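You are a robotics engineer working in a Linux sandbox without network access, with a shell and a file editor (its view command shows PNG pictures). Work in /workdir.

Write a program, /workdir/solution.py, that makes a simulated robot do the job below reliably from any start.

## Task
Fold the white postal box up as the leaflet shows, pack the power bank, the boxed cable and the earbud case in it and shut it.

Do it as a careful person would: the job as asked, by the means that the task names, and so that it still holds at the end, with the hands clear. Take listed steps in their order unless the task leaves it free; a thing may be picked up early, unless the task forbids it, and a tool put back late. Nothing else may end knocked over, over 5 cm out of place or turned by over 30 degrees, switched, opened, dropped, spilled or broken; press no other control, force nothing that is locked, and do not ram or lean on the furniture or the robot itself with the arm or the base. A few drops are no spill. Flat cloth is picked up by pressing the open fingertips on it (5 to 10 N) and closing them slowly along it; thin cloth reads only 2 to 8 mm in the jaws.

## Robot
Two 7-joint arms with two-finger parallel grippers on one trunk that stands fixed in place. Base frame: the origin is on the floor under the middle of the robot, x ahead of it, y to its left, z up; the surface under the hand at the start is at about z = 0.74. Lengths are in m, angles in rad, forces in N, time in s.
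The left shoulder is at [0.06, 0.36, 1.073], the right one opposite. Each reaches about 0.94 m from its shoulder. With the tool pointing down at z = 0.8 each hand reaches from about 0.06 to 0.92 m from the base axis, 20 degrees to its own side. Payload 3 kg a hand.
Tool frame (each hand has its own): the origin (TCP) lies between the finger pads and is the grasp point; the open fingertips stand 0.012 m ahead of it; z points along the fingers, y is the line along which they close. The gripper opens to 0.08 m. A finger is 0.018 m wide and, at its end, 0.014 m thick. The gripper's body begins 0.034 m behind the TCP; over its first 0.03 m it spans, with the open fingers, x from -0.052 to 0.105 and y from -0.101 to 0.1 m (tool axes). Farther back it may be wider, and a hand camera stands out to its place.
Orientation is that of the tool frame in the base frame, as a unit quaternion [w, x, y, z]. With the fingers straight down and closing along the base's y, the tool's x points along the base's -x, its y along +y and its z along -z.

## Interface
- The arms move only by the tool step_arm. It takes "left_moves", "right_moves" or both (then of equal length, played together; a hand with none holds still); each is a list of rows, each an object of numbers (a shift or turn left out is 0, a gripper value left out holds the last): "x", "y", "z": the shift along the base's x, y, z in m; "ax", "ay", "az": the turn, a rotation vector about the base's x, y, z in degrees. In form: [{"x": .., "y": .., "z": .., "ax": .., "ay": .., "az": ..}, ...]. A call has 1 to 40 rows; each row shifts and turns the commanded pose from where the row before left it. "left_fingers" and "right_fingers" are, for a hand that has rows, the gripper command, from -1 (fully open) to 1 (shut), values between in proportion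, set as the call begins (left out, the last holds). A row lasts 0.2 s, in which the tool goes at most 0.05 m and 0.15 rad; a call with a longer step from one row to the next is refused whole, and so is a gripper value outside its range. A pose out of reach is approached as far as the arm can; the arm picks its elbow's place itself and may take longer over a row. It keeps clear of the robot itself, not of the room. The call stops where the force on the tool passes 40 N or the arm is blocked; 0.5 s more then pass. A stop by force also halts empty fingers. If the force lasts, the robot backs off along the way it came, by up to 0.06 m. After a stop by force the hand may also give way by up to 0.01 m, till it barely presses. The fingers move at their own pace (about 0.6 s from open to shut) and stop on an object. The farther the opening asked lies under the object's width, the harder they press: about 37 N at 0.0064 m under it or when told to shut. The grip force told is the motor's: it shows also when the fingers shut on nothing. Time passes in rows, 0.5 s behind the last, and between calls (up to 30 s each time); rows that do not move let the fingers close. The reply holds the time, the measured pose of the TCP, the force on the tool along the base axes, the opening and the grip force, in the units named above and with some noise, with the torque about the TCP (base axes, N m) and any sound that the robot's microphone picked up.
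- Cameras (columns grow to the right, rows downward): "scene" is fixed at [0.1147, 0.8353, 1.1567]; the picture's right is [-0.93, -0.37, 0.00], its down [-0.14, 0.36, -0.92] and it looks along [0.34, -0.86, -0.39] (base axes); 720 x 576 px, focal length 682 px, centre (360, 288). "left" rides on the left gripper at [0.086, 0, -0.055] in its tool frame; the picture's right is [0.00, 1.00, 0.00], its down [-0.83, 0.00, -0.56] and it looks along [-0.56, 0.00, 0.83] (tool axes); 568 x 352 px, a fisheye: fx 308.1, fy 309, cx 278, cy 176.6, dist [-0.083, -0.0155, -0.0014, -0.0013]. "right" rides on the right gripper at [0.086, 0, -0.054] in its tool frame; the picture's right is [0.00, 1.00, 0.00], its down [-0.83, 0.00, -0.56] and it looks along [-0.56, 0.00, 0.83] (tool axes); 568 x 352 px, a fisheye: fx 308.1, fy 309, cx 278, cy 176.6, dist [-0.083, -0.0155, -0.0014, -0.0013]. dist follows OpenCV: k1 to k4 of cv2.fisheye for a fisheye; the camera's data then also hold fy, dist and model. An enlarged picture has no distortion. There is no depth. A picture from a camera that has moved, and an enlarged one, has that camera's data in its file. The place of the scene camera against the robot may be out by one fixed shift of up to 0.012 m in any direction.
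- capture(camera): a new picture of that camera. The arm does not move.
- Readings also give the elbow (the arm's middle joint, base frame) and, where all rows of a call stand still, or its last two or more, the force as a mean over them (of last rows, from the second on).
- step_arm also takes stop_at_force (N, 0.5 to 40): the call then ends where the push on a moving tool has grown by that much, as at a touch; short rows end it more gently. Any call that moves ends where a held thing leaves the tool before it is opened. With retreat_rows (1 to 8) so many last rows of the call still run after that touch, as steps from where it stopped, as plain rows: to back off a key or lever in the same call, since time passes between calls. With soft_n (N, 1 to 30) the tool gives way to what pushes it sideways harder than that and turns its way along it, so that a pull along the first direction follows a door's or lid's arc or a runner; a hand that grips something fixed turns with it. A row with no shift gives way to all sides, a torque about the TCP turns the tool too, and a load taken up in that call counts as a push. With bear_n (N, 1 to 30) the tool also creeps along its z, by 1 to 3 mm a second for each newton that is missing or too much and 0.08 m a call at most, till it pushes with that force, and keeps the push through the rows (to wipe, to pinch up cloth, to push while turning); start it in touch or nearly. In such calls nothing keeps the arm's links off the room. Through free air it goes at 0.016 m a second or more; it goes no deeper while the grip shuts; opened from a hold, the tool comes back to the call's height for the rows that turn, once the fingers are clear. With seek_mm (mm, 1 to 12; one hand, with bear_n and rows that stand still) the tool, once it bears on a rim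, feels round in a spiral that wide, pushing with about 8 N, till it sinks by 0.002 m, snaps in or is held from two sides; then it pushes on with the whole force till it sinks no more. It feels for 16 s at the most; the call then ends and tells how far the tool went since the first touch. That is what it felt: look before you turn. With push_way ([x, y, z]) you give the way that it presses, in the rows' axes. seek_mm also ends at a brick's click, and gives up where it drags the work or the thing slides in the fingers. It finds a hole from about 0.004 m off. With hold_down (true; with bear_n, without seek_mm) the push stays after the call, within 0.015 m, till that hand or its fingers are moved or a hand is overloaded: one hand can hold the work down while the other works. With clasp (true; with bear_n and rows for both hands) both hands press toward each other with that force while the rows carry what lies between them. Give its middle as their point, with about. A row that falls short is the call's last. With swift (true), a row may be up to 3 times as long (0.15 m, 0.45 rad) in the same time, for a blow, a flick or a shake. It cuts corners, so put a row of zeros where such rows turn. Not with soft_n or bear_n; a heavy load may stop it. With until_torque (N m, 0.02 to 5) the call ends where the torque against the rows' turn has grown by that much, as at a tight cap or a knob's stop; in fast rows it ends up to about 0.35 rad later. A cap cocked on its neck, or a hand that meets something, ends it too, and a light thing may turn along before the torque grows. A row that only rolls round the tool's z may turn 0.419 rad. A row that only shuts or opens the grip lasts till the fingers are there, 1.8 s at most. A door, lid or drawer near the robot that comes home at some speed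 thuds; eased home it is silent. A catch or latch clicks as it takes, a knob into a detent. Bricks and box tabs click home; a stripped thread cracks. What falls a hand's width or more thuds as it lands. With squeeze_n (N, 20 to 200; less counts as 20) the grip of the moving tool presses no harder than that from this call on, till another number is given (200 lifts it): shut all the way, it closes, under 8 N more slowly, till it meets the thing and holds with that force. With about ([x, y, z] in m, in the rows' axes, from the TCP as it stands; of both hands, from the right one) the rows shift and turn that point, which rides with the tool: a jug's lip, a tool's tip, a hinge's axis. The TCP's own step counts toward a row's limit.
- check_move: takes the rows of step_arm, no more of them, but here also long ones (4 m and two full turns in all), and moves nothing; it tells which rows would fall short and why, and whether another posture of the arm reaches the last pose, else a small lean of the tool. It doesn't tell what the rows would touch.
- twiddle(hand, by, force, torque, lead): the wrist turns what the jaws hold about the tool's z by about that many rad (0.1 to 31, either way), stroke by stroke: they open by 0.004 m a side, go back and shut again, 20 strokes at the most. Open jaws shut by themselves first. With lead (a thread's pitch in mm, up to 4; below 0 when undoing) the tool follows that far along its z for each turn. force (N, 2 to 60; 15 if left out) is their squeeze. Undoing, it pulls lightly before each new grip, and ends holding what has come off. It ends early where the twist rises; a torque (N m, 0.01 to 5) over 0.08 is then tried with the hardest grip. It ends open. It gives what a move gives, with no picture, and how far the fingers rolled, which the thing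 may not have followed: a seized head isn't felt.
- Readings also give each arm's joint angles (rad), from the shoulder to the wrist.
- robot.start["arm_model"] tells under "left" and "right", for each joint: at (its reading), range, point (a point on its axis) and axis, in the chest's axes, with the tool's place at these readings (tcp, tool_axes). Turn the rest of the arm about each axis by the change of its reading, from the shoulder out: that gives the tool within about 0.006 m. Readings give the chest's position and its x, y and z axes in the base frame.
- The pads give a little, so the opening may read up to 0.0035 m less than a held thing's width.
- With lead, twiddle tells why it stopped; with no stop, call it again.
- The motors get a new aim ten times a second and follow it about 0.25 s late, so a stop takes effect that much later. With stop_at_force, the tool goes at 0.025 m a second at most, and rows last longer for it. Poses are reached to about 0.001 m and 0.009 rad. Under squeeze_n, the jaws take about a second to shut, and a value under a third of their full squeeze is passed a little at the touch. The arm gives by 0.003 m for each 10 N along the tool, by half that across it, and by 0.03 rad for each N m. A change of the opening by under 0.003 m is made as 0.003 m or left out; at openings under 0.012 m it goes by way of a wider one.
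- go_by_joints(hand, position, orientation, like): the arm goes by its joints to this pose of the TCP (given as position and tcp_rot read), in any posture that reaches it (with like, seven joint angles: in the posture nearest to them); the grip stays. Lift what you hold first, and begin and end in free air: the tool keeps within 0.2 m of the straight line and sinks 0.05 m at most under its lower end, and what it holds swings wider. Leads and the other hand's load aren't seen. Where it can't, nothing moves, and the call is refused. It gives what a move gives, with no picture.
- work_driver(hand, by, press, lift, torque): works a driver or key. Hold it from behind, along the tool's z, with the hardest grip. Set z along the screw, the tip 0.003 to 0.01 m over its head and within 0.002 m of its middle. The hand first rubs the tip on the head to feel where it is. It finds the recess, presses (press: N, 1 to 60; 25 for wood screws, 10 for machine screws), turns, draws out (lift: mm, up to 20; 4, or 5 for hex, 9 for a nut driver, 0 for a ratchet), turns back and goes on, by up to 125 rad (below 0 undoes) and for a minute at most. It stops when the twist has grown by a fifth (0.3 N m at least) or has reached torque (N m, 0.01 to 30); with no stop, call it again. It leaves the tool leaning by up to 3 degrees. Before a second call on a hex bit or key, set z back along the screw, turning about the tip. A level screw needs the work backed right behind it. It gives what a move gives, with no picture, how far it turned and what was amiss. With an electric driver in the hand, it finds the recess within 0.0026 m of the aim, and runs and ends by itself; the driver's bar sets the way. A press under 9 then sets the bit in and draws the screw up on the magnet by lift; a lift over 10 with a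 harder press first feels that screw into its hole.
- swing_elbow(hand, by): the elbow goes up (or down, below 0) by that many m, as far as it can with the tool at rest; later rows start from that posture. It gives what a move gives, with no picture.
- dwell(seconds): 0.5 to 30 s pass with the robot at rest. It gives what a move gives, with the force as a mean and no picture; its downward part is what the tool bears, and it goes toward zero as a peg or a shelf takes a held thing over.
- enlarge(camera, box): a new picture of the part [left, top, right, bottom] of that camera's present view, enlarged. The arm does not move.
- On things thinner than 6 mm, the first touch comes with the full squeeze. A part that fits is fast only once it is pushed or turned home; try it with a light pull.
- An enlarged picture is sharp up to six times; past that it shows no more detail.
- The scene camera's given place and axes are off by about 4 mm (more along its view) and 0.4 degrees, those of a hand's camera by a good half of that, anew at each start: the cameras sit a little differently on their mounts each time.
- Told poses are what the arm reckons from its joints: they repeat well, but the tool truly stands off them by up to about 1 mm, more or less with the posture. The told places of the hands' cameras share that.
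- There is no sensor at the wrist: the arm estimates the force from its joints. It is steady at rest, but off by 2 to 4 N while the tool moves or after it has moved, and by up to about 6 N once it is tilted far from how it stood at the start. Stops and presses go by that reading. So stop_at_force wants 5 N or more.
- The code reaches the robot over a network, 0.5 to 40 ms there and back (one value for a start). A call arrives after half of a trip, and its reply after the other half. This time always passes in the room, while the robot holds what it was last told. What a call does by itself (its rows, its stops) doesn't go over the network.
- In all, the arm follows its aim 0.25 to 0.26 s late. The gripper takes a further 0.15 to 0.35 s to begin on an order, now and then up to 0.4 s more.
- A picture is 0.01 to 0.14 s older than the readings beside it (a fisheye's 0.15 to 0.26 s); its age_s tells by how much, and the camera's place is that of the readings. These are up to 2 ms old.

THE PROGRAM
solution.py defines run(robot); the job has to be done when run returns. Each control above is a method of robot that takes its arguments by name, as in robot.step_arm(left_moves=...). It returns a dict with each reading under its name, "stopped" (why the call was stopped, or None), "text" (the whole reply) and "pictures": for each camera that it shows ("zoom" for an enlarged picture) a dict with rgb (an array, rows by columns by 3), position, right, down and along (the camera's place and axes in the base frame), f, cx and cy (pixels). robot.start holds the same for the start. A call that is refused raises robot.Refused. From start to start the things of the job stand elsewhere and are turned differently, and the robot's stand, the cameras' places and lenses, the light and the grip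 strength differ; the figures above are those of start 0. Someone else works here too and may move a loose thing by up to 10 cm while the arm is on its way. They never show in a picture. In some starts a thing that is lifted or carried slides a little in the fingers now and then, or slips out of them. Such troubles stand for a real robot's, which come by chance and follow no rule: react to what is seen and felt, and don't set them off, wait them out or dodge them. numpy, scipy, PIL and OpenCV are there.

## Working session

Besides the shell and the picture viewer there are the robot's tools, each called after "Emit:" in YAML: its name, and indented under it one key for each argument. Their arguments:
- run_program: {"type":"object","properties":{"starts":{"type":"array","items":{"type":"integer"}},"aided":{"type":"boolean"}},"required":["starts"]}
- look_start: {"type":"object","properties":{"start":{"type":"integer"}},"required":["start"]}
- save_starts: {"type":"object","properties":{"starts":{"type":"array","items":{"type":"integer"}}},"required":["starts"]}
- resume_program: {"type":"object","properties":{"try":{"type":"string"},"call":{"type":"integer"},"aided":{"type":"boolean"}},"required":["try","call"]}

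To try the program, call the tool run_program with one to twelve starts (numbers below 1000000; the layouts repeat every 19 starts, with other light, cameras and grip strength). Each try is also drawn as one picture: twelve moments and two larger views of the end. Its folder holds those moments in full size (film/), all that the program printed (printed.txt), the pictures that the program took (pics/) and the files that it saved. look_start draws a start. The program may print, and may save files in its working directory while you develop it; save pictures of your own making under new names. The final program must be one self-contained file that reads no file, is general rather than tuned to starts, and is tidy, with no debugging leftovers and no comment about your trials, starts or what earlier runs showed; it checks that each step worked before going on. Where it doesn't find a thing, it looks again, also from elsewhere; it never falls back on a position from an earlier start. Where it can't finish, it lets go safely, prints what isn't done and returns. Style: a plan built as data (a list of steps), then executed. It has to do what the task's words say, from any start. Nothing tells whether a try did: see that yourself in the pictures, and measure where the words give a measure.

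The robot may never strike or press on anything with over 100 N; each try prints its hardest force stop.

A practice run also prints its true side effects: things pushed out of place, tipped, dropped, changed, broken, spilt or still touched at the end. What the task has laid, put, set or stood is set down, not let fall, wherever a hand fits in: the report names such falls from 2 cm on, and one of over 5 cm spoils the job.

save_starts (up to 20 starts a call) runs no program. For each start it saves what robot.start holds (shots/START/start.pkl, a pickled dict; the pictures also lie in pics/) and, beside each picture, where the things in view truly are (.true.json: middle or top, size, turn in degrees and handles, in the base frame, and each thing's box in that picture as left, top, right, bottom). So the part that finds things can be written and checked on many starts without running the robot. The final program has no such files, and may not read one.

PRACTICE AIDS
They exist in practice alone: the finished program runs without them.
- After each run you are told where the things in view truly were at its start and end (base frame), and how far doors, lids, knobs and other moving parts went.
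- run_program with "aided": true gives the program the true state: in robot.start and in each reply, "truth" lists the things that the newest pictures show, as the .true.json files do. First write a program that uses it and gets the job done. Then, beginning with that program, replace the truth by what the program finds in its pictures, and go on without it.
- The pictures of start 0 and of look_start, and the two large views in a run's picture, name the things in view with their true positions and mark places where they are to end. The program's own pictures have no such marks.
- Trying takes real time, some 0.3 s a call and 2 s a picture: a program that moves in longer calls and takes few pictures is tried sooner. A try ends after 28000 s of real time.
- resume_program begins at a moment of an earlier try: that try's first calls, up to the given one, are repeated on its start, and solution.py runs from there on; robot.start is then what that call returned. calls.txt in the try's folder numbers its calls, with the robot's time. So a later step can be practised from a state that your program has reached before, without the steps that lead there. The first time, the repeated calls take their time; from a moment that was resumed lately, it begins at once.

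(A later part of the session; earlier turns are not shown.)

```bash
cd /workdir && ls dev runs | head -150 | tr '\n' ' ' && cat dev/fold.py
```

```text
dev: core.py core_old.py dbg.py e1.py e10.py e11.py e12.py e13.py e14.py e15.py e16.py e17.py e18.py e19.py e2.py e20.py e21.py e22.py e23.py e24.py e25.py e3.py e4.py e5.py e6.py e7.py e8.py e9.py eyes.py fold.py fold_old.py fold_onehand.py fold_v2.py g1.py g2.py k1.py kin.py kin2.py lay.py lib0.py log.py o1.py o2.py pinch.py piv.py post.py redo.py s1.py show.py v1.py v2.py v3.py vis0.py vt.py  runs: 002_start2 003_start15 004_start1 005_start1 006_start1 007_start1 008_start1 009_start1 010_start1 011_start12 012_start12 013_start18 014_start5 015_start5 016_start5 017_start5 018_start5 019_start5 020_start5 021_start5 022_start5 023_start5 024_start5 025_start5 026_start5 027_start5 028_start5 029_start5 030_start5 031_start5 032_start5 033_start5 034_start5 035_start5 036_start5 037_start5 038_start5 039_start5 040_start5 041_start5 042_start5 043_start5 044_start5 045_start5 046_start5 047_start5 048_start5 049_start5 050_start5 051_start5 052_start5 053_start5 054_start5 055_start5 056_start5 057_start5 058_start5 059_start5 060_start5 061_start5 062_start5 063_start5 064_start5 065_start5 066_start5 067_start5 068_start5 069_start5 070_start5 071_start19 071_start20 071_start21 071_start22 071_start23 071_start24 071_start25 071_start26 071_start27 071_start28 072_start7 073_start7 074_start7 075_start7 

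# ---------------------------------------------------------------- the job

FINGER = 14
FRONT = (45, 6.9, 43.5)         # front wall, wall top and inner wall
SAFE = 80                       # the fingertips travel at this height
ROOM = Frame(0, 0, 0)
BERTHS = {                      # where each item's middle is to lie, and how far behind that it is gripped
    "earbud case": (0, -27, 0), "power bank": (-49, 3, 18), "boxed cable": (49, 3, 18),
}


def chain(lengths, angles):
    """The end of a row of panels folded by `angles`: how far out, how high, and its slope."""
    slopes = np.cumsum(angles)
    return np.dot(lengths, cos(slopes)), np.dot(lengths, sin(slopes)), slopes[-1]


def patch(polygons, margin=0):
    """The cells of GRID within `margin` mm of these polygons."""
    free = np.ones(GRID.shape[:2], np.uint8)
    for polygon in polygons:
        cv2.fillPoly(free, [cells(polygon)], 0)
    return cv2.distanceTransform(free, cv2.DIST_L2, 5) * CELL * 1000 <= margin


def rectangle(frame, left, right, front, back):
    return frame.world([(left, front, 0), (right, front, 0), (right, back, 0), (left, back, 0)])


def require(condition, complaint):
    if not condition:
        raise Failed(complaint)


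class Flap:
    """A flap's place, and how the outer finger's pad meets its edge."""

    def __init__(self, box, hinge, out, yaw, aside, width=80):
        self.box, self.hinge, self.out = box, np.array(hinge), np.array(out)
        self.yaw, self.aside, self.width = yaw, aside, width
        self.outward = box.axes @ [*out, 0]

    def pose(self, along, up, tilt=1.5):
        camera = -np.array([cos(self.yaw), sin(self.yaw)])
        part = self.width / 2 * self.out + 8.5 * np.sign(self.aside) * camera
        return self.box.pose((*(self.hinge + along * self.out), up), self.yaw, self.aside * camera + tilt * self.out, part)

    def corner(self, pose):
        """How far out and how high the pad's corner is with the tool at `pose`."""
        place, rot = self.pose(0, 0)
        point = self.box.local(pose[0] + pose[1] @ rot.T @ (self.box.world((*self.hinge, 0)) - place))
        return (point[:2] - self.hinge) @ self.out, point[2]


class Job:
    def __init__(self, robot):
        self.robot, self.arms = robot, Arms(robot)
        self.state = dict.fromkeys([*PLACE, *PANELS, *MOUNTS["left"], *MOUNTS["right"]], 0.0)
        self.items, self.holds = {}, {}
        self.table = self.within = self.target = None
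        self.attempt = 0

    @property
    def box(self):
        return placed(self.state)

    # ------------------------------------------------------------ getting about

    def go(self, hand, poses, **options):
        self.holds.pop(hand, None)
        self.arms.move({hand: poses}, **options)

    def insist(self, hand, pose, **options):
        """Goes on to the pose where the card, slipping under the finger, ends the move early."""
        for left in (2, 1, 0):
            try:
                return self.go(hand, [pose], **options)
            except Failed:
                if not left:
                    raise

    def raised(self, pose, height):
        return np.array([*pose[0][:2], max(pose[0][2], TABLE_Z + (height + TIP) / 1000)]), pose[1]

    def rise(self, hand, height=SAFE, **options):
        if self.raised(self.arms.aim[hand], height)[0][2] > self.arms.aim[hand][0][2] + 0.002:
            self.go(hand, [self.raised(self.arms.aim[hand], height)], **options)

    def aside(self, pose, y):
        """The same pose at travelling height in the lane at y."""
        x, _, z = self.box.local(pose[0])
        return self.raised((self.box.world((x, y, z)), pose[1]), SAFE)

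    def leave(self, hand, lane):
        self.rise(hand)
        self.go(hand, [self.aside(self.arms.aim[hand], lane)])

    def park(self, hand, y, yaw):
        """Takes the hand aside and gives its arm a fresh posture there, with the elbow out."""
        self.rise(hand, 170)
        self.go(hand, [(self.box.world((0, y, 170 + TIP)), self.arms.aim[hand][1])], jaws={hand: 80})
        self.arms.by_joints(hand, self.box.pose((0, y, 170), yaw), 90 - abs(yaw))

    def press(self, poses, force):
        """Brings the fingertips down on the flat card, till they press straight down with that force.
        `poses` gives each hand's pose with its tips on the table."""
        def lifted(height):
            return {hand: [(place + [0, 0, height / 1000], rot)] for hand, (place, rot) in poses.items()}

        self.arms.move(lifted(14))
        free = {hand: self.arms.force(hand) * [1, 1, 0] for hand in poses}
        self.arms.move(lifted(2 * HALF - 0.2 * force), pace=4, rest=1)
        for _ in range(3):
            lack = {hand: [0, 0, force] - (self.arms.force(hand) - free[hand]) for hand in poses}
            if np.abs(list(lack.values())).max() < 3:
                break
            self.arms.move({hand: [(self.arms.aim[hand][0] - lack[hand] * [0.0003, 0.0003, 0.00025], self.arms.aim[hand][1])]
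                            for hand in poses}, pace=3, rest=1)

    def hold(self, hand, spot, yaw, lean, force, width=80):
        """One hand holds the box down there, and the other looks where the box lies then."""
        if self.holds.get(hand) == (spot, yaw, lean):
            return
        other = HANDS[hand == "left"]
        self.stand_back(other)
        self.rise(hand)
        self.go(hand, [self.box.pose((*spot, SAFE), yaw, lean)], jaws={hand: width})
        self.press({hand: self.box.pose((*spot, 0), yaw, lean)}, force)
        self.holds[hand] = spot, yaw, lean
        self.look(other)

    def let_go(self):
        for hand in HANDS:
            self.arms.aim[hand] = self.arms.pose(hand)
            self.insist(hand, self.raised(self.arms.aim[hand], SAFE), pace=15)

    # ------------------------------------------------------------ looking

    def picture(self, hand):
        own, other = self.arms.pose(hand), self.arms.pose(HANDS[hand == "left"])
        hidden = [block(other, (-36, 36), (-104, 104), (-125, -32)), block(other, (-55, 55), (-55, 55), (-300, -50))]
        hidden += [block(own, (-11, 11), (38 * side, 66 * side), (-30, 13)) for side in SIDES]
        return Picture(hand, self.robot.capture(camera=hand)["pictures"][hand], self.state, hidden)

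    def stand_back(self, hand):
        """Takes the hand to where it sees the box from its own end and is out of the other's way."""
        view = self.box.pose((0, -125, 170), 90) if hand == self.box.front_hand else self.box.pose((0, 330, 170), -90)
        place, rot = self.arms.aim[hand]
        if np.linalg.norm(place - view[0]) > 0.01 or np.abs(rot - view[1]).max() > 0.05:
            self.go(hand, [self.raised((place, rot), SAFE), (view[0], rot), view], jaws={hand: 80}, rest=1)

    def look(self, hand, moved=()):
        """Measures where the box lies and how its panels stand."""
        self.stand_back(hand)
        self.state = measured(self.state, [self.picture(hand)], moved)

    def survey(self):
        """Finds the blank, the table's free top and the items, and learns from the views of the blank how the cameras sit."""
        sides, pictures = dict(zip(HANDS, (1, -1))), []
        self.arms.move({hand: [self.raised(self.arms.aim[hand], 350)] for hand in HANDS}, jaws=dict.fromkeys(HANDS, 80))
        for x, lean in ((470, 0), (410, 22)):
            self.arms.move({hand: [ROOM.pose((x, (200 + 60 * self.attempt) * side, 390), 0, (lean, 0))] for hand, side in sides.items()}, rest=1)
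            pictures += map(self.picture, HANDS)
        for hand, side in sides.items():
            self.arms.by_joints(hand, ROOM.pose((450, 200 * side, 230), -90 * side))
        self.arms.wait(0.5)
        pictures += map(self.picture, HANDS)
        state = fitted(find_blank(self.state, pictures[:4]), pictures[:4], PLACE)
        mounts = {key: 2.5 if i < 3 else 0.3 for hand in HANDS for i, key in enumerate(MOUNTS[hand])}
        self.state = state = fitted(state, pictures, {**PLACE, **mounts}, (6, 3, 2))
        on_edge, on_table = sum(picture.agreement(state) for picture in pictures)
        require(on_edge > 500 and on_table < on_edge / 10, "the blank isn't found")

        bare = np.any([picture.from_above(state, "table", 0) for picture in pictures[:4]], 0) | self.footprint(state, 10)
        top = cv2.morphologyEx(np.uint8(binary_fill_holes(bare)), cv2.MORPH_OPEN, np.ones((100, 100)))
        self.table = top > 0
        require(self.table.any(), "the table isn't found")
        self.within = cv2.fillConvexPoly(np.zeros_like(top), cv2.convexHull(cv2.findNonZero(top)), 1) > 0
        for name in ITEMS:
            places = [place for place in (find_item(state, picture, name, self.within) for picture in pictures) if place]
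            require(places, "the %s isn't found" % name)
            self.items[name] = min(places, key=lambda place: place.doubt)

    # ------------------------------------------------------------ making room

    def footprint(self, state, margin):
        return patch([rim for rim, _ in folded(state).values()], margin)

    def outline_of(self, name):
        length, width = ITEMS[name]
        return rectangle(Frame(*self.items[name].middle, self.items[name].angle), -length / 2, length / 2, -width / 2, width / 2)

    def on_the_way(self, share):
        """The state with the blank dragged that share of the way to its target."""
        spin = (self.target["yaw"] - self.state["yaw"] + 180) % 360 - 180
        return {**self.state, "yaw": self.state["yaw"] + share * spin,
                **{key: self.state[key] + share * (self.target[key] - self.state[key]) for key in "xy"}}

    def make_room(self):
        """Picks a place for the blank with room for the hands all round, and sets aside what lies in the way."""
        def cost(target):
            return abs(target["x"] - 0.5) + CELL * (patch([rectangle(placed(target), -168, 202, -195, 320)]) & ~self.table).sum() / 20

        mirror = self.box.mirror
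        self.target = min(({"x": x, "y": -0.06 * mirror, "yaw": 90 - 90 * mirror} for x in np.arange(0.35, 0.72, 0.005)), key=cost)
        needed = patch([rectangle(placed(self.target), -195, 195, -225, 375)])
        for share in steps(0, 1, 0.2):
            needed |= self.footprint(self.on_the_way(share), 20)
        for name in sorted(ITEMS, key=lambda name: -abs(self.items[name].middle[1])):
            if (patch([self.outline_of(name)]) & needed).any():
                taken = needed | ~self.table | patch([self.outline_of(other) for other in ITEMS if other != name], 15)
                room = cv2.distanceTransform(np.uint8(~taken), cv2.DIST_L2, 5) * CELL * 1000
                spots = GRID[(room > ITEMS[name][0] / 2 + 20) & (GRID[..., 0] > 0.3) & (GRID[..., 0] < 0.72)]
                require(len(spots), "there is no room for the %s" % name)
                spot = spots[np.linalg.norm(spots - self.items[name].middle, axis=1).argmin()]
                hand = self.pick(name)
                self.put(hand, name, ROOM.pose((*1000 * spot, 0), 0), 30)
                self.items[name] = Place(spot, 0, 0)
                self.withdraw(hand)

    def square_up(self):
        """Both hands drag the blank to its target."""
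        front, lid = self.box.front_hand, self.box.lid_hand

        def both(box):
            return {front: box.pose((0, -40, 0), 90, (0, -18)), lid: box.pose((0, 190, 0), -90, (0, 18))}

        self.park(front, -125, 90)
        self.park(lid, 330, -90)
        self.look(front)
        for _ in range(4):
            start, end = self.box, placed(self.on_the_way(1))
            off = np.abs(end.local(start.world([(0, -175, 0), (0, 300, 0)])) - [(0, -175, 0), (0, 300, 0)]).max(0)
            if off[0] < 7 and off[1] < 15:
                return
            self.arms.move({hand: [self.raised(pose, SAFE)] for hand, pose in both(start).items()})
            self.press(both(start), 12)
            way = [both(placed(self.on_the_way(share))) for share in np.linspace(0, 1, int(off.max() / 8) + 3)]
            self.arms.move({hand: [(poses[hand][0] + self.arms.aim[hand][0] - way[0][hand][0], poses[hand][1]) for poses in way] for hand in HANDS})
            self.arms.move({hand: [self.raised(self.arms.aim[hand], SAFE)] for hand in HANDS}, pace=20)
            self.state = self.on_the_way(1)
            for hand in HANDS:
                self.stand_back(hand)
            pictures = list(map(self.picture, HANDS))
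            self.state = fitted(find_blank(self.state, pictures), pictures, PLACE)
        raise Failed("the blank doesn't follow the fingers")

    # ------------------------------------------------------------ handling the items

    def withdraw(self, hand):
        """Takes the hand up and to its own side, clear of the leaflet."""
        self.rise(hand, 170)
        place, rot = self.arms.aim[hand]
        self.go(hand, [(np.array([self.target["x"], 0.33 if hand == "left" else -0.33, place[2]]), rot)])

    def pick(self, name, offset=0):
        """Takes the item across its width, `offset` mm from its middle toward what is to be its back end."""
        hand = HANDS[int(self.items[name].middle[1] < 0)]
        side, width = (1 if hand == "left" else -1), ITEMS[name][1]
        toward_camera = offset if hand == self.box.lid_hand else -offset
        blocked = self.within & ~self.table

        def grasp(height, yaw):
            item = self.items[name]
            yaw += (item.angle - yaw + 90) % 180 - 90
            return ROOM.pose((*(1000 * item.middle - toward_camera * np.array([cos(yaw), sin(yaw)])), height), yaw)

        def awkward(yaw):
            place, rot = grasp(0, yaw)
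< truncated lines 273-330 >
...ble
            lack = push - felt @ flap.outward
            if felt[2] > 8:
                level += 0.12 * felt[2]
            elif hover > 0.4 and lack > push / 2:
                level -= hover + 0.2
            elif lack > 2:
                inset += min(0.4 * lack, 3.5)
            else:
                break
        return inset, free

    def lift_flap(self, hand, flap, edges, push):
        """Pushes the pad against the flap's edge and takes it along `edges` by friction. A stroke that
        slips off early leaves the edge a little higher, which gives the next one a better hold."""
        length, give = edges[0][0], 0.45 * push
        self.go(hand, [flap.pose(length + 6, SAFE)], jaws={hand: flap.width})
        for _ in range(4):
            inset, free = self.meet_edge(hand, flap, length, push)
            path = []
            for along, up, slope in edges[1:]:
                lead = min(slope / 4, 4)
                path.append(flap.pose(along - give * cos(slope) - lead * sin(slope) + give - inset, up - give * sin(slope) + lead * cos(slope) - 0.5))
            self.go(hand, path[:2], pace=6)
            print('     stroke', round(inset, 1), round((self.arms.force(hand) - free) @ flap.outward, 1))
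            if (self.arms.force(hand) - free) @ flap.outward > 4:
                self.go(hand, path[2:], pace=6)
                print('     end', round((self.arms.force(hand) - free) @ flap.outward, 1))
                return self.go(hand, [flap.pose(length + 6, 0.7 * up)], pace=10)
            self.go(hand, [flap.pose(length + 5, edges[2][1])], pace=10)

    def push_flap(self, hand, flap, length, last, dwell):
        """Pushes a flap that stands a little open on to `last` degrees and lets it come back."""
        radius = length - 8

        def behind(a):
            if a <= 90:
                return flap.pose((length - 3) * cos(a) + HALF * sin(a), max(2.0, HALF + length * sin(a) - 8 - 6 * cos(a)))
            return flap.pose(radius * cos(a) + HALF * sin(a), HALF + radius * sin(a) - HALF * cos(a))

        self.go(hand, [flap.pose(length + 8, SAFE)], jaws={hand: flap.width})
        self.go(hand, [flap.pose(length + 8, 20), flap.pose(length + 6, 3)], pace=15)
        self.go(hand, [behind(a) for a in steps(18, last, 7)], pace=7)
        if dwell:
            self.arms.wait(dwell)
        self.go(hand, [behind(a) for a in steps(last, max(10, last * 0.5 - 12), 12)[1:]], pace=15)

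    def check(self, hand, name, least, lowest=0, others=()):
        self.look(hand, {name: (lowest, 124), **dict(others)})
        require(least <= self.state[name], "the %s stands at %.0f degrees" % (name, self.state[name]))

    def check_lifted(self, hand, name, least):
        self.look(hand, {name: (0, 124)})
        faces = folded(self.state)
        height = 1000 * (max(faces[panel][0][:, 2].max() for panel in hanging_on(name) if "ear" not in panel.split()) - TABLE_Z) - HALF
        print('     height %.1f' % height)
        require(height >= least, "the %s is lifted by only %.0f mm" % (name, height))

    def approach(self, hand, pose, lane):
        """Comes to the pose's place by way of the lane, so as to keep off the other hand."""
        self.go(hand, [self.aside(pose, lane)])

    # ------------------------------------------------------------ the folds

    def lift_side(self, side):
        hand = self.box.front_hand
        self.hold(self.box.lid_hand, (0, 28), -90, (0, 20), 28)
        flap = Flap(self.box, (101.6 * side, -32), (side, 0), 90, 22)
        self.approach(hand, flap.pose(51, SAFE), -120)
        self.lift_flap(hand, flap, [chain([45], [a]) for a in steps(0, 60, 5)], 14)
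        self.leave(hand, -120)
        self.check_lifted(hand, SIDES[side] + "side", 7)

    def fold_side(self, side):
        hand = self.box.front_hand
        self.hold(self.box.lid_hand, (0, 45), -90, (0, 4), 28)
        flap = Flap(self.box, (101.6 * side, -52), (side, 0), 90, 20)
        self.approach(hand, flap.pose(53, SAFE), -110)
        self.push_flap(hand, flap, 45, 161, 15)
        self.leave(hand, -110)
        self.check(hand, SIDES[side] + "side", 80, others={SIDES[side] + ear: (-60, 10) for ear in ("front ear", "back ear")})

    def fold_ear(self, side, end, last=154):
        """end: -1 for a front ear, 1 for a back ear. The shut fingers lean away from the ear, so
        that they push it low down and don't tip the side that it hangs on."""
        hand = self.box.front_hand
        if end < 0:
            self.hold(self.box.lid_hand, (0, 105), -90, (0, 4), 20)
        else:
            self.hold(self.box.lid_hand, (0, 250), -90, (0, 20), 22)

        def behind(a, gap=0, z=11):
            off = 8.7 * abs(cos(a)) + 13 * abs(sin(a)) + HALF + gap
            inward, outward = 36 * sin(a) - off * cos(a), 36 * cos(a) + off * sin(a)
            return self.box.pose((side * (101.6 - inward), end * (73.1 + outward), z), 0, (side * 6 * cos(a), end * 17 * max(sin(a), 0)))

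        self.go(hand, [self.aside(behind(-40, 4, 150), -150), behind(-40, 4, SAFE)], jaws={hand: 0})
        self.go(hand, [behind(-40, 4)], pace=25)
        self.go(hand, [behind(a) for a in steps(-40, last, 10)], pace=9)
        self.arms.wait(6)
        self.go(hand, [behind(a) for a in steps(last, 65, 15)[1:]], pace=15)
        self.check(hand, SIDES[side] + ("front ear" if end < 0 else "back ear"), 78, -60)

    def lift_front(self):
        hand = self.box.front_hand
        self.hold(self.box.lid_hand, (0, 45), -90, (0, 4), 28)
        flap = Flap(self.box, (18, -76.6), (0, -1), 0, 22, 60)
        self.lift_flap(hand, flap, [chain(FRONT, (0, a, min(a, 16))) for a in steps(0, 30, 4)], 13)
        self.check_lifted(hand, "wall top", 10)

    def raise_front(self):
        hand = self.box.front_hand
        self.hold(self.box.lid_hand, (0, 45), -90, (0, 4), 28)
        flap = Flap(self.box, (0, -76.6), (0, -1), 0, 0, 45)

        def behind(angles, inset, tilt):
            along, up, slope = chain(FRONT, angles)
            steep = max(slope, 90 - tilt)
            along += HALF * sin(slope) - inset * cos(slope) - 9 * cos(steep)
            up += HALF - HALF * cos(slope) - inset * sin(slope) - 9 * sin(steep)
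            return flap.pose(along, max(up, FINGER * sin(tilt)), tilt)

        self.go(hand, [flap.pose(103, SAFE, 6)], jaws={hand: 45})
        self.go(hand, [flap.pose(103, 20, 6), flap.pose(101, 1, 6)], pace=12)
        self.go(hand, [behind((0, 6, 5), 5, 6), behind((1, 11, 9), 6, 6), behind((3, 16, 14), 5, 12), behind((9, 19, 16), 3, 22),
                       behind((20, 19, 16), 1, 32), *(behind((a, 18, 15), 0, 35) for a in steps(28, 68, 8))], pace=6, spin=5)
        self.arms.wait(4)
        self.go(hand, [behind((a, 10, 5), -3, 35) for a in (60, 40, 20)], pace=15)
        self.check_lifted(hand, "front wall", 38)

    def roll_front(self):
        """The inner finger pushes the front up and folds it over the ears while the outer one keeps it
        upright. The hand then slides down over the double wall and squeezes its tabs into their slots."""
        hand = self.box.front_hand
        self.hold(self.box.lid_hand, (0, 62), -90, (0, 4), 28)

        def inner_tip(y, z, tilt, width):
            return self.box.pose((0, y, z), 0, (0, -tilt), (0, width / 2))

        def behind(angles, gap=0):
            along, up, slope = chain((*FRONT[:2], 24), angles)
            off = HALF + gap + FINGER * max(0, sin(slope + 35))
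            return inner_tip(-76.6 - along - off * sin(slope), max(HALF + up - off * cos(slope), 34), 35, 36)

        start = behind((30, 8, 6), 14)
        self.go(hand, [self.aside(self.raised(start, 150), -200), self.aside(start, -200)], jaws={hand: 36})
        self.go(hand, [start], pace=20)
        self.go(hand, [behind((a, 18, 14)) for a in steps(36, 85, 6)], pace=7)
        for y, z, tilt, width in ((-46, 66, 35, 36), (-54, 58, 35, 36), (-53, 50, 32, 33), (-50.5, 38, 28, 32)):
            self.insist(hand, inner_tip(y, z, tilt, width), pace=3, spin=3, jaws={hand: width})
        self.leave(self.box.lid_hand, 190)
        for y, z, tilt, width in ((-50, 22, 8, 29), (-49.5, 11, -10, 29)):
            self.insist(hand, inner_tip(y, z, tilt, width), pace=3, spin=3, jaws={hand: width})
        for width in (23, 17, 0):
            self.insist(hand, self.box.pose((0, -81, 15), 0, (0, 10), (0, -max(width, 13) / 2)), pace=3, spin=3, jaws={hand: width})
        self.insist(hand, self.box.pose((0, -73.2, 12), 0), pace=3, spin=3)
        self.insist(hand, self.box.pose((0, -73.2, 0), 0), pace=2, squeeze_n=20)
        self.arms.grip(hand, 40, squeeze_n=200)
        self.state.update({"front wall": 90, "wall top": 83, "inner wall": 97})
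        self.look(hand)

    def lift_wing(self, side):
        hand = self.box.lid_hand
        self.hold(self.box.front_hand, (0, 178), 90, (0, -20), 28, 70)
        flap = Flap(self.box, (97 * side, 226), (side, 0), -90, 22)
        self.approach(hand, flap.pose(43, SAFE), 290)
        self.lift_flap(hand, flap, [chain([37], [a]) for a in steps(0, 60, 5)], 16)
        self.leave(hand, 290)
        self.check_lifted(hand, SIDES[side] + "wing", 6)

    def fold_wing(self, side):
        hand = self.box.lid_hand
        self.hold(self.box.front_hand, (0, 178), 90, (0, -20), 28, 70)
        flap = Flap(self.box, (97 * side, 228), (side, 0), -90, 22)
        self.approach(hand, flap.pose(45, SAFE), 290)
        self.push_flap(hand, flap, 37, 160, 10)
        self.leave(hand, 290)
        self.check(hand, SIDES[side] + "wing", 84)

    def freshen(self):
        self.let_go()
        self.park(self.box.lid_hand, 330, -90)
        self.park(self.box.front_hand, -125, 90)

    def lift_lid_flap(self):
        hand = self.box.lid_hand
        self.hold(self.box.front_hand, (-12, 170), 0, (-20, 0), 28, 70)
        flap = Flap(self.box, (20, 264.6), (0, 1), -180, 22, 60)
        self.approach(hand, flap.pose(43, 150), 340)
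        self.lift_flap(hand, flap, [chain([37], [a]) for a in steps(0, 60, 5)], 18)
        self.leave(hand, 340)
        self.check_lifted(hand, "lid flap", 6)

    def fold_lid_flap(self):
        hand = self.box.lid_hand
        self.hold(self.box.front_hand, (-12, 170), 0, (-20, 0), 28, 70)
        flap = Flap(self.box, (22, 264.6), (0, 1), -180, 22, 60)
        self.approach(hand, flap.pose(45, 150), 340)
        self.push_flap(hand, flap, 37, 135, 0)
        self.leave(hand, 340)
        self.check(hand, "lid flap", 55)

    # ------------------------------------------------------------ shutting

    def shut(self):
        self.freshen()
        self.look(self.box.front_hand)
        self.steady_front()
        self.look(self.box.lid_hand)
        self.park(self.box.lid_hand, 330, -180)
        self.swing_lid()
        self.tuck_flap()
        self.rise(self.box.lid_hand, 170, pace=8)
        self.state.update({"back wall": 88, "lid": 92, "lid flap": 86})
        self.look(self.box.front_hand)

    def steady_front(self):
        hand = self.box.front_hand
        self.go(hand, [self.box.pose((0, -78, z), 90, (0, -35)) for z in (SAFE, 56)], jaws={hand: 80})
        self.go(hand, [self.box.pose((0, -76.5, 40), 90, (0, -35))], pace=3)

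    def swing_lid(self):
        """The outer finger swings the lid over till the wings are in, then slides back behind the back wall,
        which leaves the lid under the inner finger."""
        hand = self.box.lid_hand
        flap = Flap(self.box, (0, 76.6), (0, 1), -180, 0)

        def behind(wall, lid, inset, tilt, bite=0):
            along, up, slope = chain((45, 143), (wall, lid))
            steep = max(slope, 90 - tilt)
            return flap.pose(along - inset * cos(steep) + (HALF - bite) * sin(steep), HALF + up - inset * sin(steep) - HALF * cos(steep), tilt)

        self.go(hand, [flap.pose(218, SAFE), flap.pose(218, 12)], jaws={hand: 80})
        self.go(hand, [flap.pose(212, 2.5), flap.pose(186, 2.5)], pace=4)
        for part in ([behind(a, a, a / 2, 2 + a, 3) for a in steps(2, 8, 2)], [behind(a, a, 0.8 * a - 1, 1.5 * a, 3) for a in steps(10, 20, 2)],
                     [behind(a, 24, 17, 33) for a in steps(24, 54, 6)], [behind(a, 22, 16, 33) for a in steps(60, 90, 6)], [behind(90, a, 17, a - 4) for a in steps(32, 50, 6)],
                     [behind(90, 50, 80, 46, -2), behind(90, 50, 143, 46, -2)], [flap.pose(11, 48, 46), flap.pose(10, 38, 46), flap.pose(1.4, 36, 42), flap.pose(1.4, 34, 28)]):
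            self.go(hand, part, pace=8, spin=4)

    def tuck_flap(self):
        hand, other = self.box.front_hand, self.box.lid_hand
        brace = Flap(self.box, (0, 76.6), (0, 1), -180, 0)

        def edge(y, z):
            return self.box.pose((0, y, z), 90, (0, -30), (0, 8.5))

        self.go(hand, [edge(-82, 52), edge(-104, 60), edge(-104, 78)], pace=10)
        self.go(hand, [edge(-76, 74), edge(-60, 66)], pace=4)
        self.arms.move({hand: [edge(-64, 58)], other: [brace.pose(1.4, 33, 18)]}, pace=1.5, spin=2)
        self.go(hand, [edge(-90, 62), edge(-130, 90)], pace=10)
        self.go(other, [brace.pose(1.4, 31, 12)], pace=2, spin=2)


# ---------------------------------------------------------------- the plan

PLAN = [
    ("find the things", Job.survey),
    ("make room for the blank", Job.make_room),
    ("lay the blank square", Job.square_up),
    ("lift the far side", Job.lift_side, 1),
    ("lift the near side", Job.lift_side, -1),
    ("fold the far side up", Job.fold_side, 1),
    ("fold the near side up", Job.fold_side, -1),
    ("fold the far front ear in", Job.fold_ear, 1, -1),
    ("fold the near front ear in", Job.fold_ear, -1, -1),
    ("lift the front", Job.lift_front),
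    ("raise the front wall", Job.raise_front),
    ("roll the inner wall in", Job.roll_front),
    ("fold the far back ear in", Job.fold_ear, 1, 1),
    ("fold the near back ear in", Job.fold_ear, -1, 1),
    ("change hands", Job.freshen),
    ("lift the far wing", Job.lift_wing, 1),
    ("fold the far wing up", Job.fold_wing, 1),
    ("lift the near wing", Job.lift_wing, -1),
    ("fold the near wing up", Job.fold_wing, -1),
    ("change hands", Job.freshen),
    ("lift the lid's flap", Job.lift_lid_flap),
    ("fold the lid's flap up", Job.fold_lid_flap),
    *(("pack the " + name, Job.pack, name) for name in ITEMS),
    ("shut the lid", Job.shut),
]
TRIES = 4


def carry_out(job, move, arguments):
    for job.attempt in range(TRIES):
        try:
            return move(job, *arguments)
        except (Failed, job.robot.Refused) as trouble:
            print("  %s" % trouble)
            if job.attempt == TRIES - 1:
                raise


def run(robot):
    job = Job(robot)
    for number, (title, move, *arguments) in enumerate(PLAN):
        print(title)
        try:
            carry_out(job, move, arguments)
        except (Failed, robot.Refused):
            job.let_go()
            print("Not done: " + "; ".join(step[0] for step in PLAN[number:]))
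            return
    print("The box is packed and shut.")
```

```bash
cd /workdir && cat dev/core.py && cat dev/dbg.py dev/log.py && cat mkd.sh res.sh lg.sh
```

```text
"""Fold the postal box, pack the three things in it and shut it."""
from collections import namedtuple

import cv2
import numpy as np
from scipy.ndimage import binary_fill_holes
from scipy.optimize import least_squares
from scipy.spatial.transform import Rotation

HANDS = ("left", "right")
TABLE_Z = 0.74
DOWN = np.diag([-1.0, 1.0, -1.0])
ELBOW_OUT = [-1.0, 0.65, 1.35, 2.5, -0.85, 0.85, -0.6]
TIP = 12            # the fingertips stand this far ahead of the TCP


def sin(degrees):
    return np.sin(np.radians(degrees))


def cos(degrees):
    return np.cos(np.radians(degrees))


def turn(axis, degrees):
    return Rotation.from_euler(axis, degrees, degrees=True).as_matrix()


def steps(first, last, most):
    """Values from first to last, both included, at most `most` apart."""
    return np.linspace(first, last, int(np.ceil(abs(last - first) / most)) + 1)


class Failed(Exception):
    """A step did not do what it should."""


# ---------------------------------------------------------------- moving the arms

class Arms:
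    """Turns lists of poses (place in m, rotation matrix) into rows for step_arm."""

    def __init__(self, robot):
        self.robot = robot
        self.last = robot.start
        self.aim = {hand: self.pose(hand) for hand in HANDS}

    def pose(self, hand):
        w, x, y, z = self.last[hand + "_tcp_rot"]
        return np.array(self.last[hand + "_position"]), Rotation.from_quat([x, y, z, w]).as_matrix()

    def force(self, hand):
        return np.array(self.last[hand + "_force"])

    def opening(self, hand):
        return 1000 * self.last[hand + "_opening"]

    def rows(self, hand, poses, pace, spin):
        """The poses passed row by row, no more than `pace` mm and `spin` degrees apart."""
        out, (p, r) = [], self.aim[hand]
        for q, s in poses:
            w = Rotation.from_matrix(s @ r.T).as_rotvec()
            n = int(np.ceil(max(1e-6, 1000 * np.linalg.norm(q - p) / pace, np.degrees(np.linalg.norm(w)) / spin)))
            out += [(p + (q - p) * k / n, Rotation.from_rotvec(w * k / n).as_matrix() @ r) for k in range(1, n + 1)]
            p, r = q, s
        return out

    def deltas(self, hand, path):
        out, (p, r) = [], self.aim[hand]
        for q, s in path:
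            w = Rotation.from_matrix(s @ r.T).as_rotvec(degrees=True)
            out.append(dict(zip(("x", "y", "z", "ax", "ay", "az"), map(float, (*(q - p), *w)))))
            p, r = q, s
        return out

    def move(self, goals, pace=40, spin=8, jaws=None, rest=0, **options):
        """Takes each hand of `goals` through its poses; `jaws` gives openings in mm."""
        paths = {hand: self.rows(hand, poses or [self.aim[hand]], pace, spin) for hand, poses in goals.items()}
        length = max(map(len, paths.values())) + rest
        paths = {hand: path + [path[-1]] * (length - len(path)) for hand, path in paths.items()}
        for hand, width in (jaws or {}).items():
            options[hand + "_fingers"] = float(1 - width / 40)
        for i in range(0, length, 40):
            moves = {hand + "_moves": self.deltas(hand, path[i:i + 40]) for hand, path in paths.items()}
            self.last = self.robot.step_arm(**moves, **options)
            trouble = self.last["stopped"] or next((v for k, v in self.last.items() if "out of reach" in k), None)
            if trouble:
                self.aim.update({hand: self.pose(hand) for hand in paths})
                raise Failed("the arm stopped: %s" % trouble)
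            self.aim.update({hand: path[i:i + 40][-1] for hand, path in paths.items()})

    def by_joints(self, hand, pose, roll=0):
        """Takes the hand to the pose with the elbow out, which leaves room for the other wrist."""
        x, y, z, w = map(float, Rotation.from_matrix(pose[1]).as_quat())
        self.last = self.robot.go_by_joints(hand=hand, position=list(map(float, pose[0])), orientation=[w, x, y, z], like=[*ELBOW_OUT[:6], ELBOW_OUT[6] + np.radians(roll)])
        self.aim[hand] = self.pose(hand)

    def grip(self, hand, width, **options):
        self.move({hand: []}, jaws={hand: width}, **options)

    def wait(self, seconds):
        self.last = self.robot.dwell(seconds=seconds)


class Frame:
    """The box's own axes, in mm: origin on the table under the middle of its floor, x away from
    the robot, y toward the lid. With the lid on the robot's right they are a mirror image, and
    the two arms swap their parts."""

    def __init__(self, x, y, yaw):
        self.x, self.y, self.yaw = x, y, yaw
        self.mirror = 1 if cos(yaw) > 0 else -1
        self.origin = np.array([x, y, TABLE_Z])
        self.axes = turn("z", yaw) @ np.diag([self.mirror, 1, 1])
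        self.lid_hand, self.front_hand = HANDS[::self.mirror]

    def world(self, point):
        return self.origin + np.asarray(point, float) @ self.axes.T / 1000

    def local(self, point):
        return 1000 * (np.asarray(point, float) - self.origin) @ self.axes

    def pose(self, point, yaw, lean=(0, 0), part=(0, 0)):
        """The tool's pose that puts a part of the fingertips at `point`. The fingers point down, the
        camera is toward -x turned by `yaw`, and the wrist leans toward +x and +y by `lean` degrees.
        `part` is the way from the middle of the tips to that part, before the leaning."""
        tilt = turn("y", lean[0]) @ turn("x", -lean[1])
        place = np.asarray(point, float) - tilt @ [*part, -TIP]
        return self.world(place), self.axes @ tilt @ turn("z", yaw) @ DOWN @ np.diag([1, self.mirror, 1])

# ---- debugging helpers
HIDE=[]
np.set_printoptions(precision=1, suppress=True, linewidth=200)
PIV={'inner wall':(0,-.1285),'wall top':(0,-.1216),'front wall':(0,-.0766),'right front ear':(.1247,-.0731),'left front ear':(-.1247,-.0731),'right lid wing':(.097,.1933),'left lid wing':(-.097,.1933),'right back ear':(.1247,.0731),'left back ear':(-.1247,.0731),'right side':(.1016,0),'left side':(-.1016,0),'lid':(0,.1216),'lid flap':(0,.2646),'back wall':(0,.0766)}
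def true_frame(th):
    A=[(0,0)];Bq=[th['white postal box']['centre'][:2]]
    for k,v in PIV.items():
        t=th.get('white postal box '+k)
        if t and t['pivot'][2]<0.7435: A.append(v);Bq.append(t['pivot'][:2])
    if len(A)<4: return Frame(*Bq[0],th['white postal box']['yaw'])
    A=np.array(A);Bq=np.array(Bq);a=A-A.mean(0);b=Bq-Bq.mean(0)
    yaw=np.degrees(np.arctan2((a[:,0]*b[:,1]-a[:,1]*b[:,0]).sum(),(a*b).sum()))
    return Frame(*(Bq.mean(0)-turn('z',yaw)[:2,:2]@A.mean(0)),yaw)
def peek(job,tag='',cams=('scene',)):
    T={}
    for c in cams:
        if c=='zoom':
            sc=job.robot.start['pictures']['scene'] if 'scene' in job.robot.start.get('pictures',{}) else job.robot.capture(camera='scene')['pictures']['scene']
            d=job.box.world([0,20,30])-sc['position']; z=d@sc['along']; u,v=sc['cx']+sc['f']*(d@sc['right'])/z, sc['cy']+sc['f']*(d@sc['down'])/z; w=sc['f']*0.2/z
            r=job.robot.enlarge(camera='scene',box=[max(0,int(u-w)),max(0,int(v-w*.8)),min(720,int(u+w)),min(576,int(v+w*.8))])
        else: r=job.robot.capture(camera=c)
        for t in r.get('truth',[]): T[t['name']]=t
    bx=T.get('white postal box')
    ab=lambda k:''.join(w[0] if i<len(k.split())-1 else w[:4] for i,w in enumerate(k.split()))
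    print('  ##',tag,'t=%.0f'%job.arms.last['clock'],bx and (job.box.local(bx['centre']),bx['yaw'],bx['tilt']),' '.join('%s=%.0f'%(ab(k[17:]),t['now']) for k,t in T.items() if 'now' in t and abs(t['now'])>1 and not any(w in k for w in HIDE)))
    return T
def tell(job,hand,tag=''):
    a=job.arms; tip=lambda p:job.box.local(p[0]+p[1][:,2]*0.012)
    print('   ',tag,hand[0],tip(a.pose(hand)),'err',tip(a.pose(hand))-tip(a.aim[hand]),'F',a.force(hand)@job.box.axes,'o=%.1f'%a.opening(hand),*[(k,v) for k,v in a.last.items() if 'sound' in k or 'hear' in k or 'micro' in k])
def resync(job,hands=HANDS,dz=0.03):
    a=job.arms; a.last=job.robot.step_arm(**{h+'_moves':[{'z':dz/3}]*3+[{}]*2 for h in hands})
    a.aim.update({h:a.pose(h) for h in hands})
def swiv(job):
    o=[]
    for h in HANDS:
        sg=1 if h=='left' else -1; sh=np.array([.06,.36*sg,1.073]); p,r=job.arms.pose(h); u=p-0.21*r[:,2]-sh; u/=np.linalg.norm(u)
        e=np.array(job.arms.last[h+'_elbow'])-sh; up=np.array([0,0,1.])-u*u[2]; up/=np.linalg.norm(up)
        o.append(round(float(np.degrees(np.arctan2(e@np.cross(up,u)*sg,e@up)))))
    return o
def pad(job,hand,flap,tag=''):
    a=job.arms; p0,r0=flap.pose(0,0); c=r0.T@(flap.box.world((*flap.hinge,0))-p0)
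    def at(p):
        q=flap.box.local(p[0]+p[1]@c); return np.array([(q[:2]-flap.hinge)@flap.out,q[2]])
    f=a.force(hand)@flap.box.axes; z=a.pose(hand)[1][:,2]@flap.box.axes
    print('   ',tag,'pad',at(a.pose(hand)),'cmd',at(a.aim[hand]),'tilt %.1f'%-np.degrees(np.arcsin(z[:2]@flap.out)),'F',np.array([f[:2]@flap.out,f[2]]),swiv(job))


# ---- debugging wrapper
import pickle as _pk
CFG=dict(first=0,last=99,truth=True,state=None)
_LOG=open('log.txt','w'); _REC=[]
def _name(k,m):
    k=k[17:]
    for w,s in (('right ',1),('left ',-1)):
        if k.startswith(w): return SIDES[s*m]+k[len(w):].replace('lid wing','wing')
    return k
def _short(k): return ''.join(w[0] for w in k.split()[:-1])+k.split()[-1][:4]
def log(*a): print(*a,file=_LOG,flush=True)
class Spy:
    def __init__(s,robot):
        s.r=robot; s.start=robot.start; s.Refused=robot.Refused; s.n=CFG.get('call',0); s.T={}; s.job=None; s.fresh={}
    def __getattr__(s,k):
        def f(**kw):
            r=getattr(s.r,k)(**kw); s.n+=1
            if k in('capture','enlarge'):
                for t in r.get('truth',[]): s.T[t['name']]=t; s.fresh[t['name']]=t
                if kw['camera']!='scene': s.pic=(s.n,kw['camera']); _REC.append(('pic',s.n,kw['camera'],r.get('truth'),{h:s.job.arms.pose(h) for h in HANDS}))
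            else:
                s.fresh={}; b=s.job.box; o=[]
                for h in HANDS:
                    w,x,y,z=r[h+'_tcp_rot']; R=Rotation.from_quat([x,y,z,w]).as_matrix(); F=np.array(r[h+'_force'])@b.axes
                    if h+'_moves' in kw or kw.get('hand')==h or abs(F).max()>6:
                        o.append('%s%s %s F%s o%.0f'%('*'*(h+'_moves' in kw or kw.get('hand')==h),'L' if h==b.lid_hand else 'W',b.local(np.array(r[h+'_position'])+R[:,2]*.012),np.round(F).astype(int),1000*r[h+'_opening']))
                log('%d t%.0f'%(s.n,r['clock']),k[:4],*o,r['stopped'] or '',r.get('heard',''),'j6 %.1f %.1f'%(r['left_joint angles'][5],r['right_joint angles'][5]))
                if r.get('heard'): print('    heard',r['heard'])
            return r
        return f
def true_state(j):
    T=j.robot.fresh
    if not T: return None
    if sum('postal box ' in k for k in T)<14 or 'white postal box' not in T: j.robot.capture(camera='scene')
    st={}
    if 'white postal box' in T:
        b=true_frame(T); st={'x':b.x,'y':b.y,'yaw':b.yaw}
    st.update({_name(k,j.box.mirror):t['now'] for k,t in T.items() if 'now' in t})
    return st
def compare(j,tag,before,moved=()):
    pic=j.robot.pic; tr=true_state(j); st=j.state
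    if tr is None: print('    ',tag,pic[0],'x %.3f y %.3f yaw %.1f'%(st['x'],st['y'],st['yaw']),*['%s=%.0f'%(_short(k),st[k]) for k in moved]); return
    _REC.append(('look',*pic,moved,before,dict(st),tr)); _pk.dump(_REC,open('rec.pkl','wb'))
    e=np.array([*j.box.local([tr['x'],tr['y'],0])[:2]*-1,(st['yaw']-tr['yaw']+180)%360-180]) if 'x' in tr else None
    s=' '.join('%s=%.0f/%.0f'%(_short(k),st[k],tr[k]) for k in PANELS if k in tr and (k in moved or abs(st[k]-tr[k])>5))+''.join(' %s=%.0f/?'%(_short(k),st[k]) for k in moved if k not in tr)
    if moved or s or e is None or abs(e[:2]).max()>2.5 or abs(e[2])>0.5 or tag=='survey': print('    ',tag,pic[0],e,s)
    log('   LOOK',pic,e,s,'| x %.4f y %.4f yaw %.2f'%(st['x'],st['y'],st['yaw']))
    if CFG['truth']: st.update(tr)
def _wrap(name,moved):
    f=getattr(Job,name)
    def g(j,*a):
        before=dict(j.state)
        try: return f(j,*a)
        finally:
            if name=='look' or j.robot.fresh: compare(j,name,before,moved(a))
    setattr(Job,name,g)
_wrap('look',lambda a:a[1] if len(a)>1 else ()); _wrap('survey',lambda a:()); _wrap('square_up',lambda a:())
_fi=find_item
def find_item(state,picture,name,within,*a):
    r=_fi(state,picture,name,within,*a); t=_SPY.fresh.get(name)
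    if r and t: log('   ITEM',name,1000*(r.middle-t['centre'][:2]),'%.0f doubt %.1f'%((r.angle-t['yaw']+90)%180-90,r.doubt))
    return r
def _save(job,n):
    _pk.dump({**{k:v for k,v in job.__dict__.items() if k not in('robot','arms')},'items':{k:tuple(v) for k,v in job.items.items()},'aim':job.arms.aim,'call':job.robot.n},open('st%d.pkl'%n,'wb'))
def run(robot):
    global _SPY
    _SPY=spy=Spy(robot); job=spy.job=Job(spy)
    if CFG['state']:
        import base64,zlib; d=_pk.loads(zlib.decompress(base64.b64decode(CFG['state'])))
        job.arms.aim=d.pop('aim'); spy.n=d.pop('call'); job.__dict__.update(d); job.items={k:Place(*v) for k,v in job.items.items()}
    for number,(title,move,*arguments) in enumerate(PLAN):
        if not CFG['first']<=number<=CFG['last']: continue
        print(number,title,'call',spy.n,'t=%.0f'%job.arms.last['clock']); log('=====',number,title)
        _save(job,number)
        try: carry_out(job,getattr(Job,move.__name__),arguments)
        except (Failed,robot.Refused):
            job.let_go(); print('NOT DONE'); return
    print('END call',spy.n,'t=%.0f'%job.arms.last['clock'])
    _save(job,CFG['last']+1)
#!/bin/bash
# usage: mkd.sh "python dict args for CFG" [extra files]
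cd /workdir; c="$1"; shift; cat dev/core.py dev/eyes.py dev/fold.py dev/dbg.py dev/log.py "$@" > solution.py; echo "CFG.update($c)" >> solution.py; python3 -m py_compile solution.py
#!/bin/bash
# usage: res.sh RUN STEP "cfg" [extra]  -> builds solution.py resuming at plan step STEP of that run; prints the call
cd /workdir; d=$(ls -d runs/$1* | tail -1); st=$2; c="$3"; shift 3; ./mkd.sh "first=$st,$c" "$@"
python3 - $d/st$st.pkl <<'P'
import sys,base64,zlib,pickle
b=open(sys.argv[1],'rb').read(); open('solution.py','a').write("CFG['state']=%r\n"%base64.b64encode(zlib.compress(b)).decode()); print(sys.argv[1],'call',pickle.loads(b)['call'])
P
#!/bin/bash
# usage: lg.sh RUN from to : log lines of plan steps from..to
d=$(ls -d /workdir/runs/$1* | tail -1); awk -v a=$2 -v b=${3:-$2} '/^=====/{on=($2>=a&&$2<=b)} on' $d/log.txt | sed -e 's/  */ /g; s/\[ /[/g; s/ step / /' | cut -c1-${W:-170}
```

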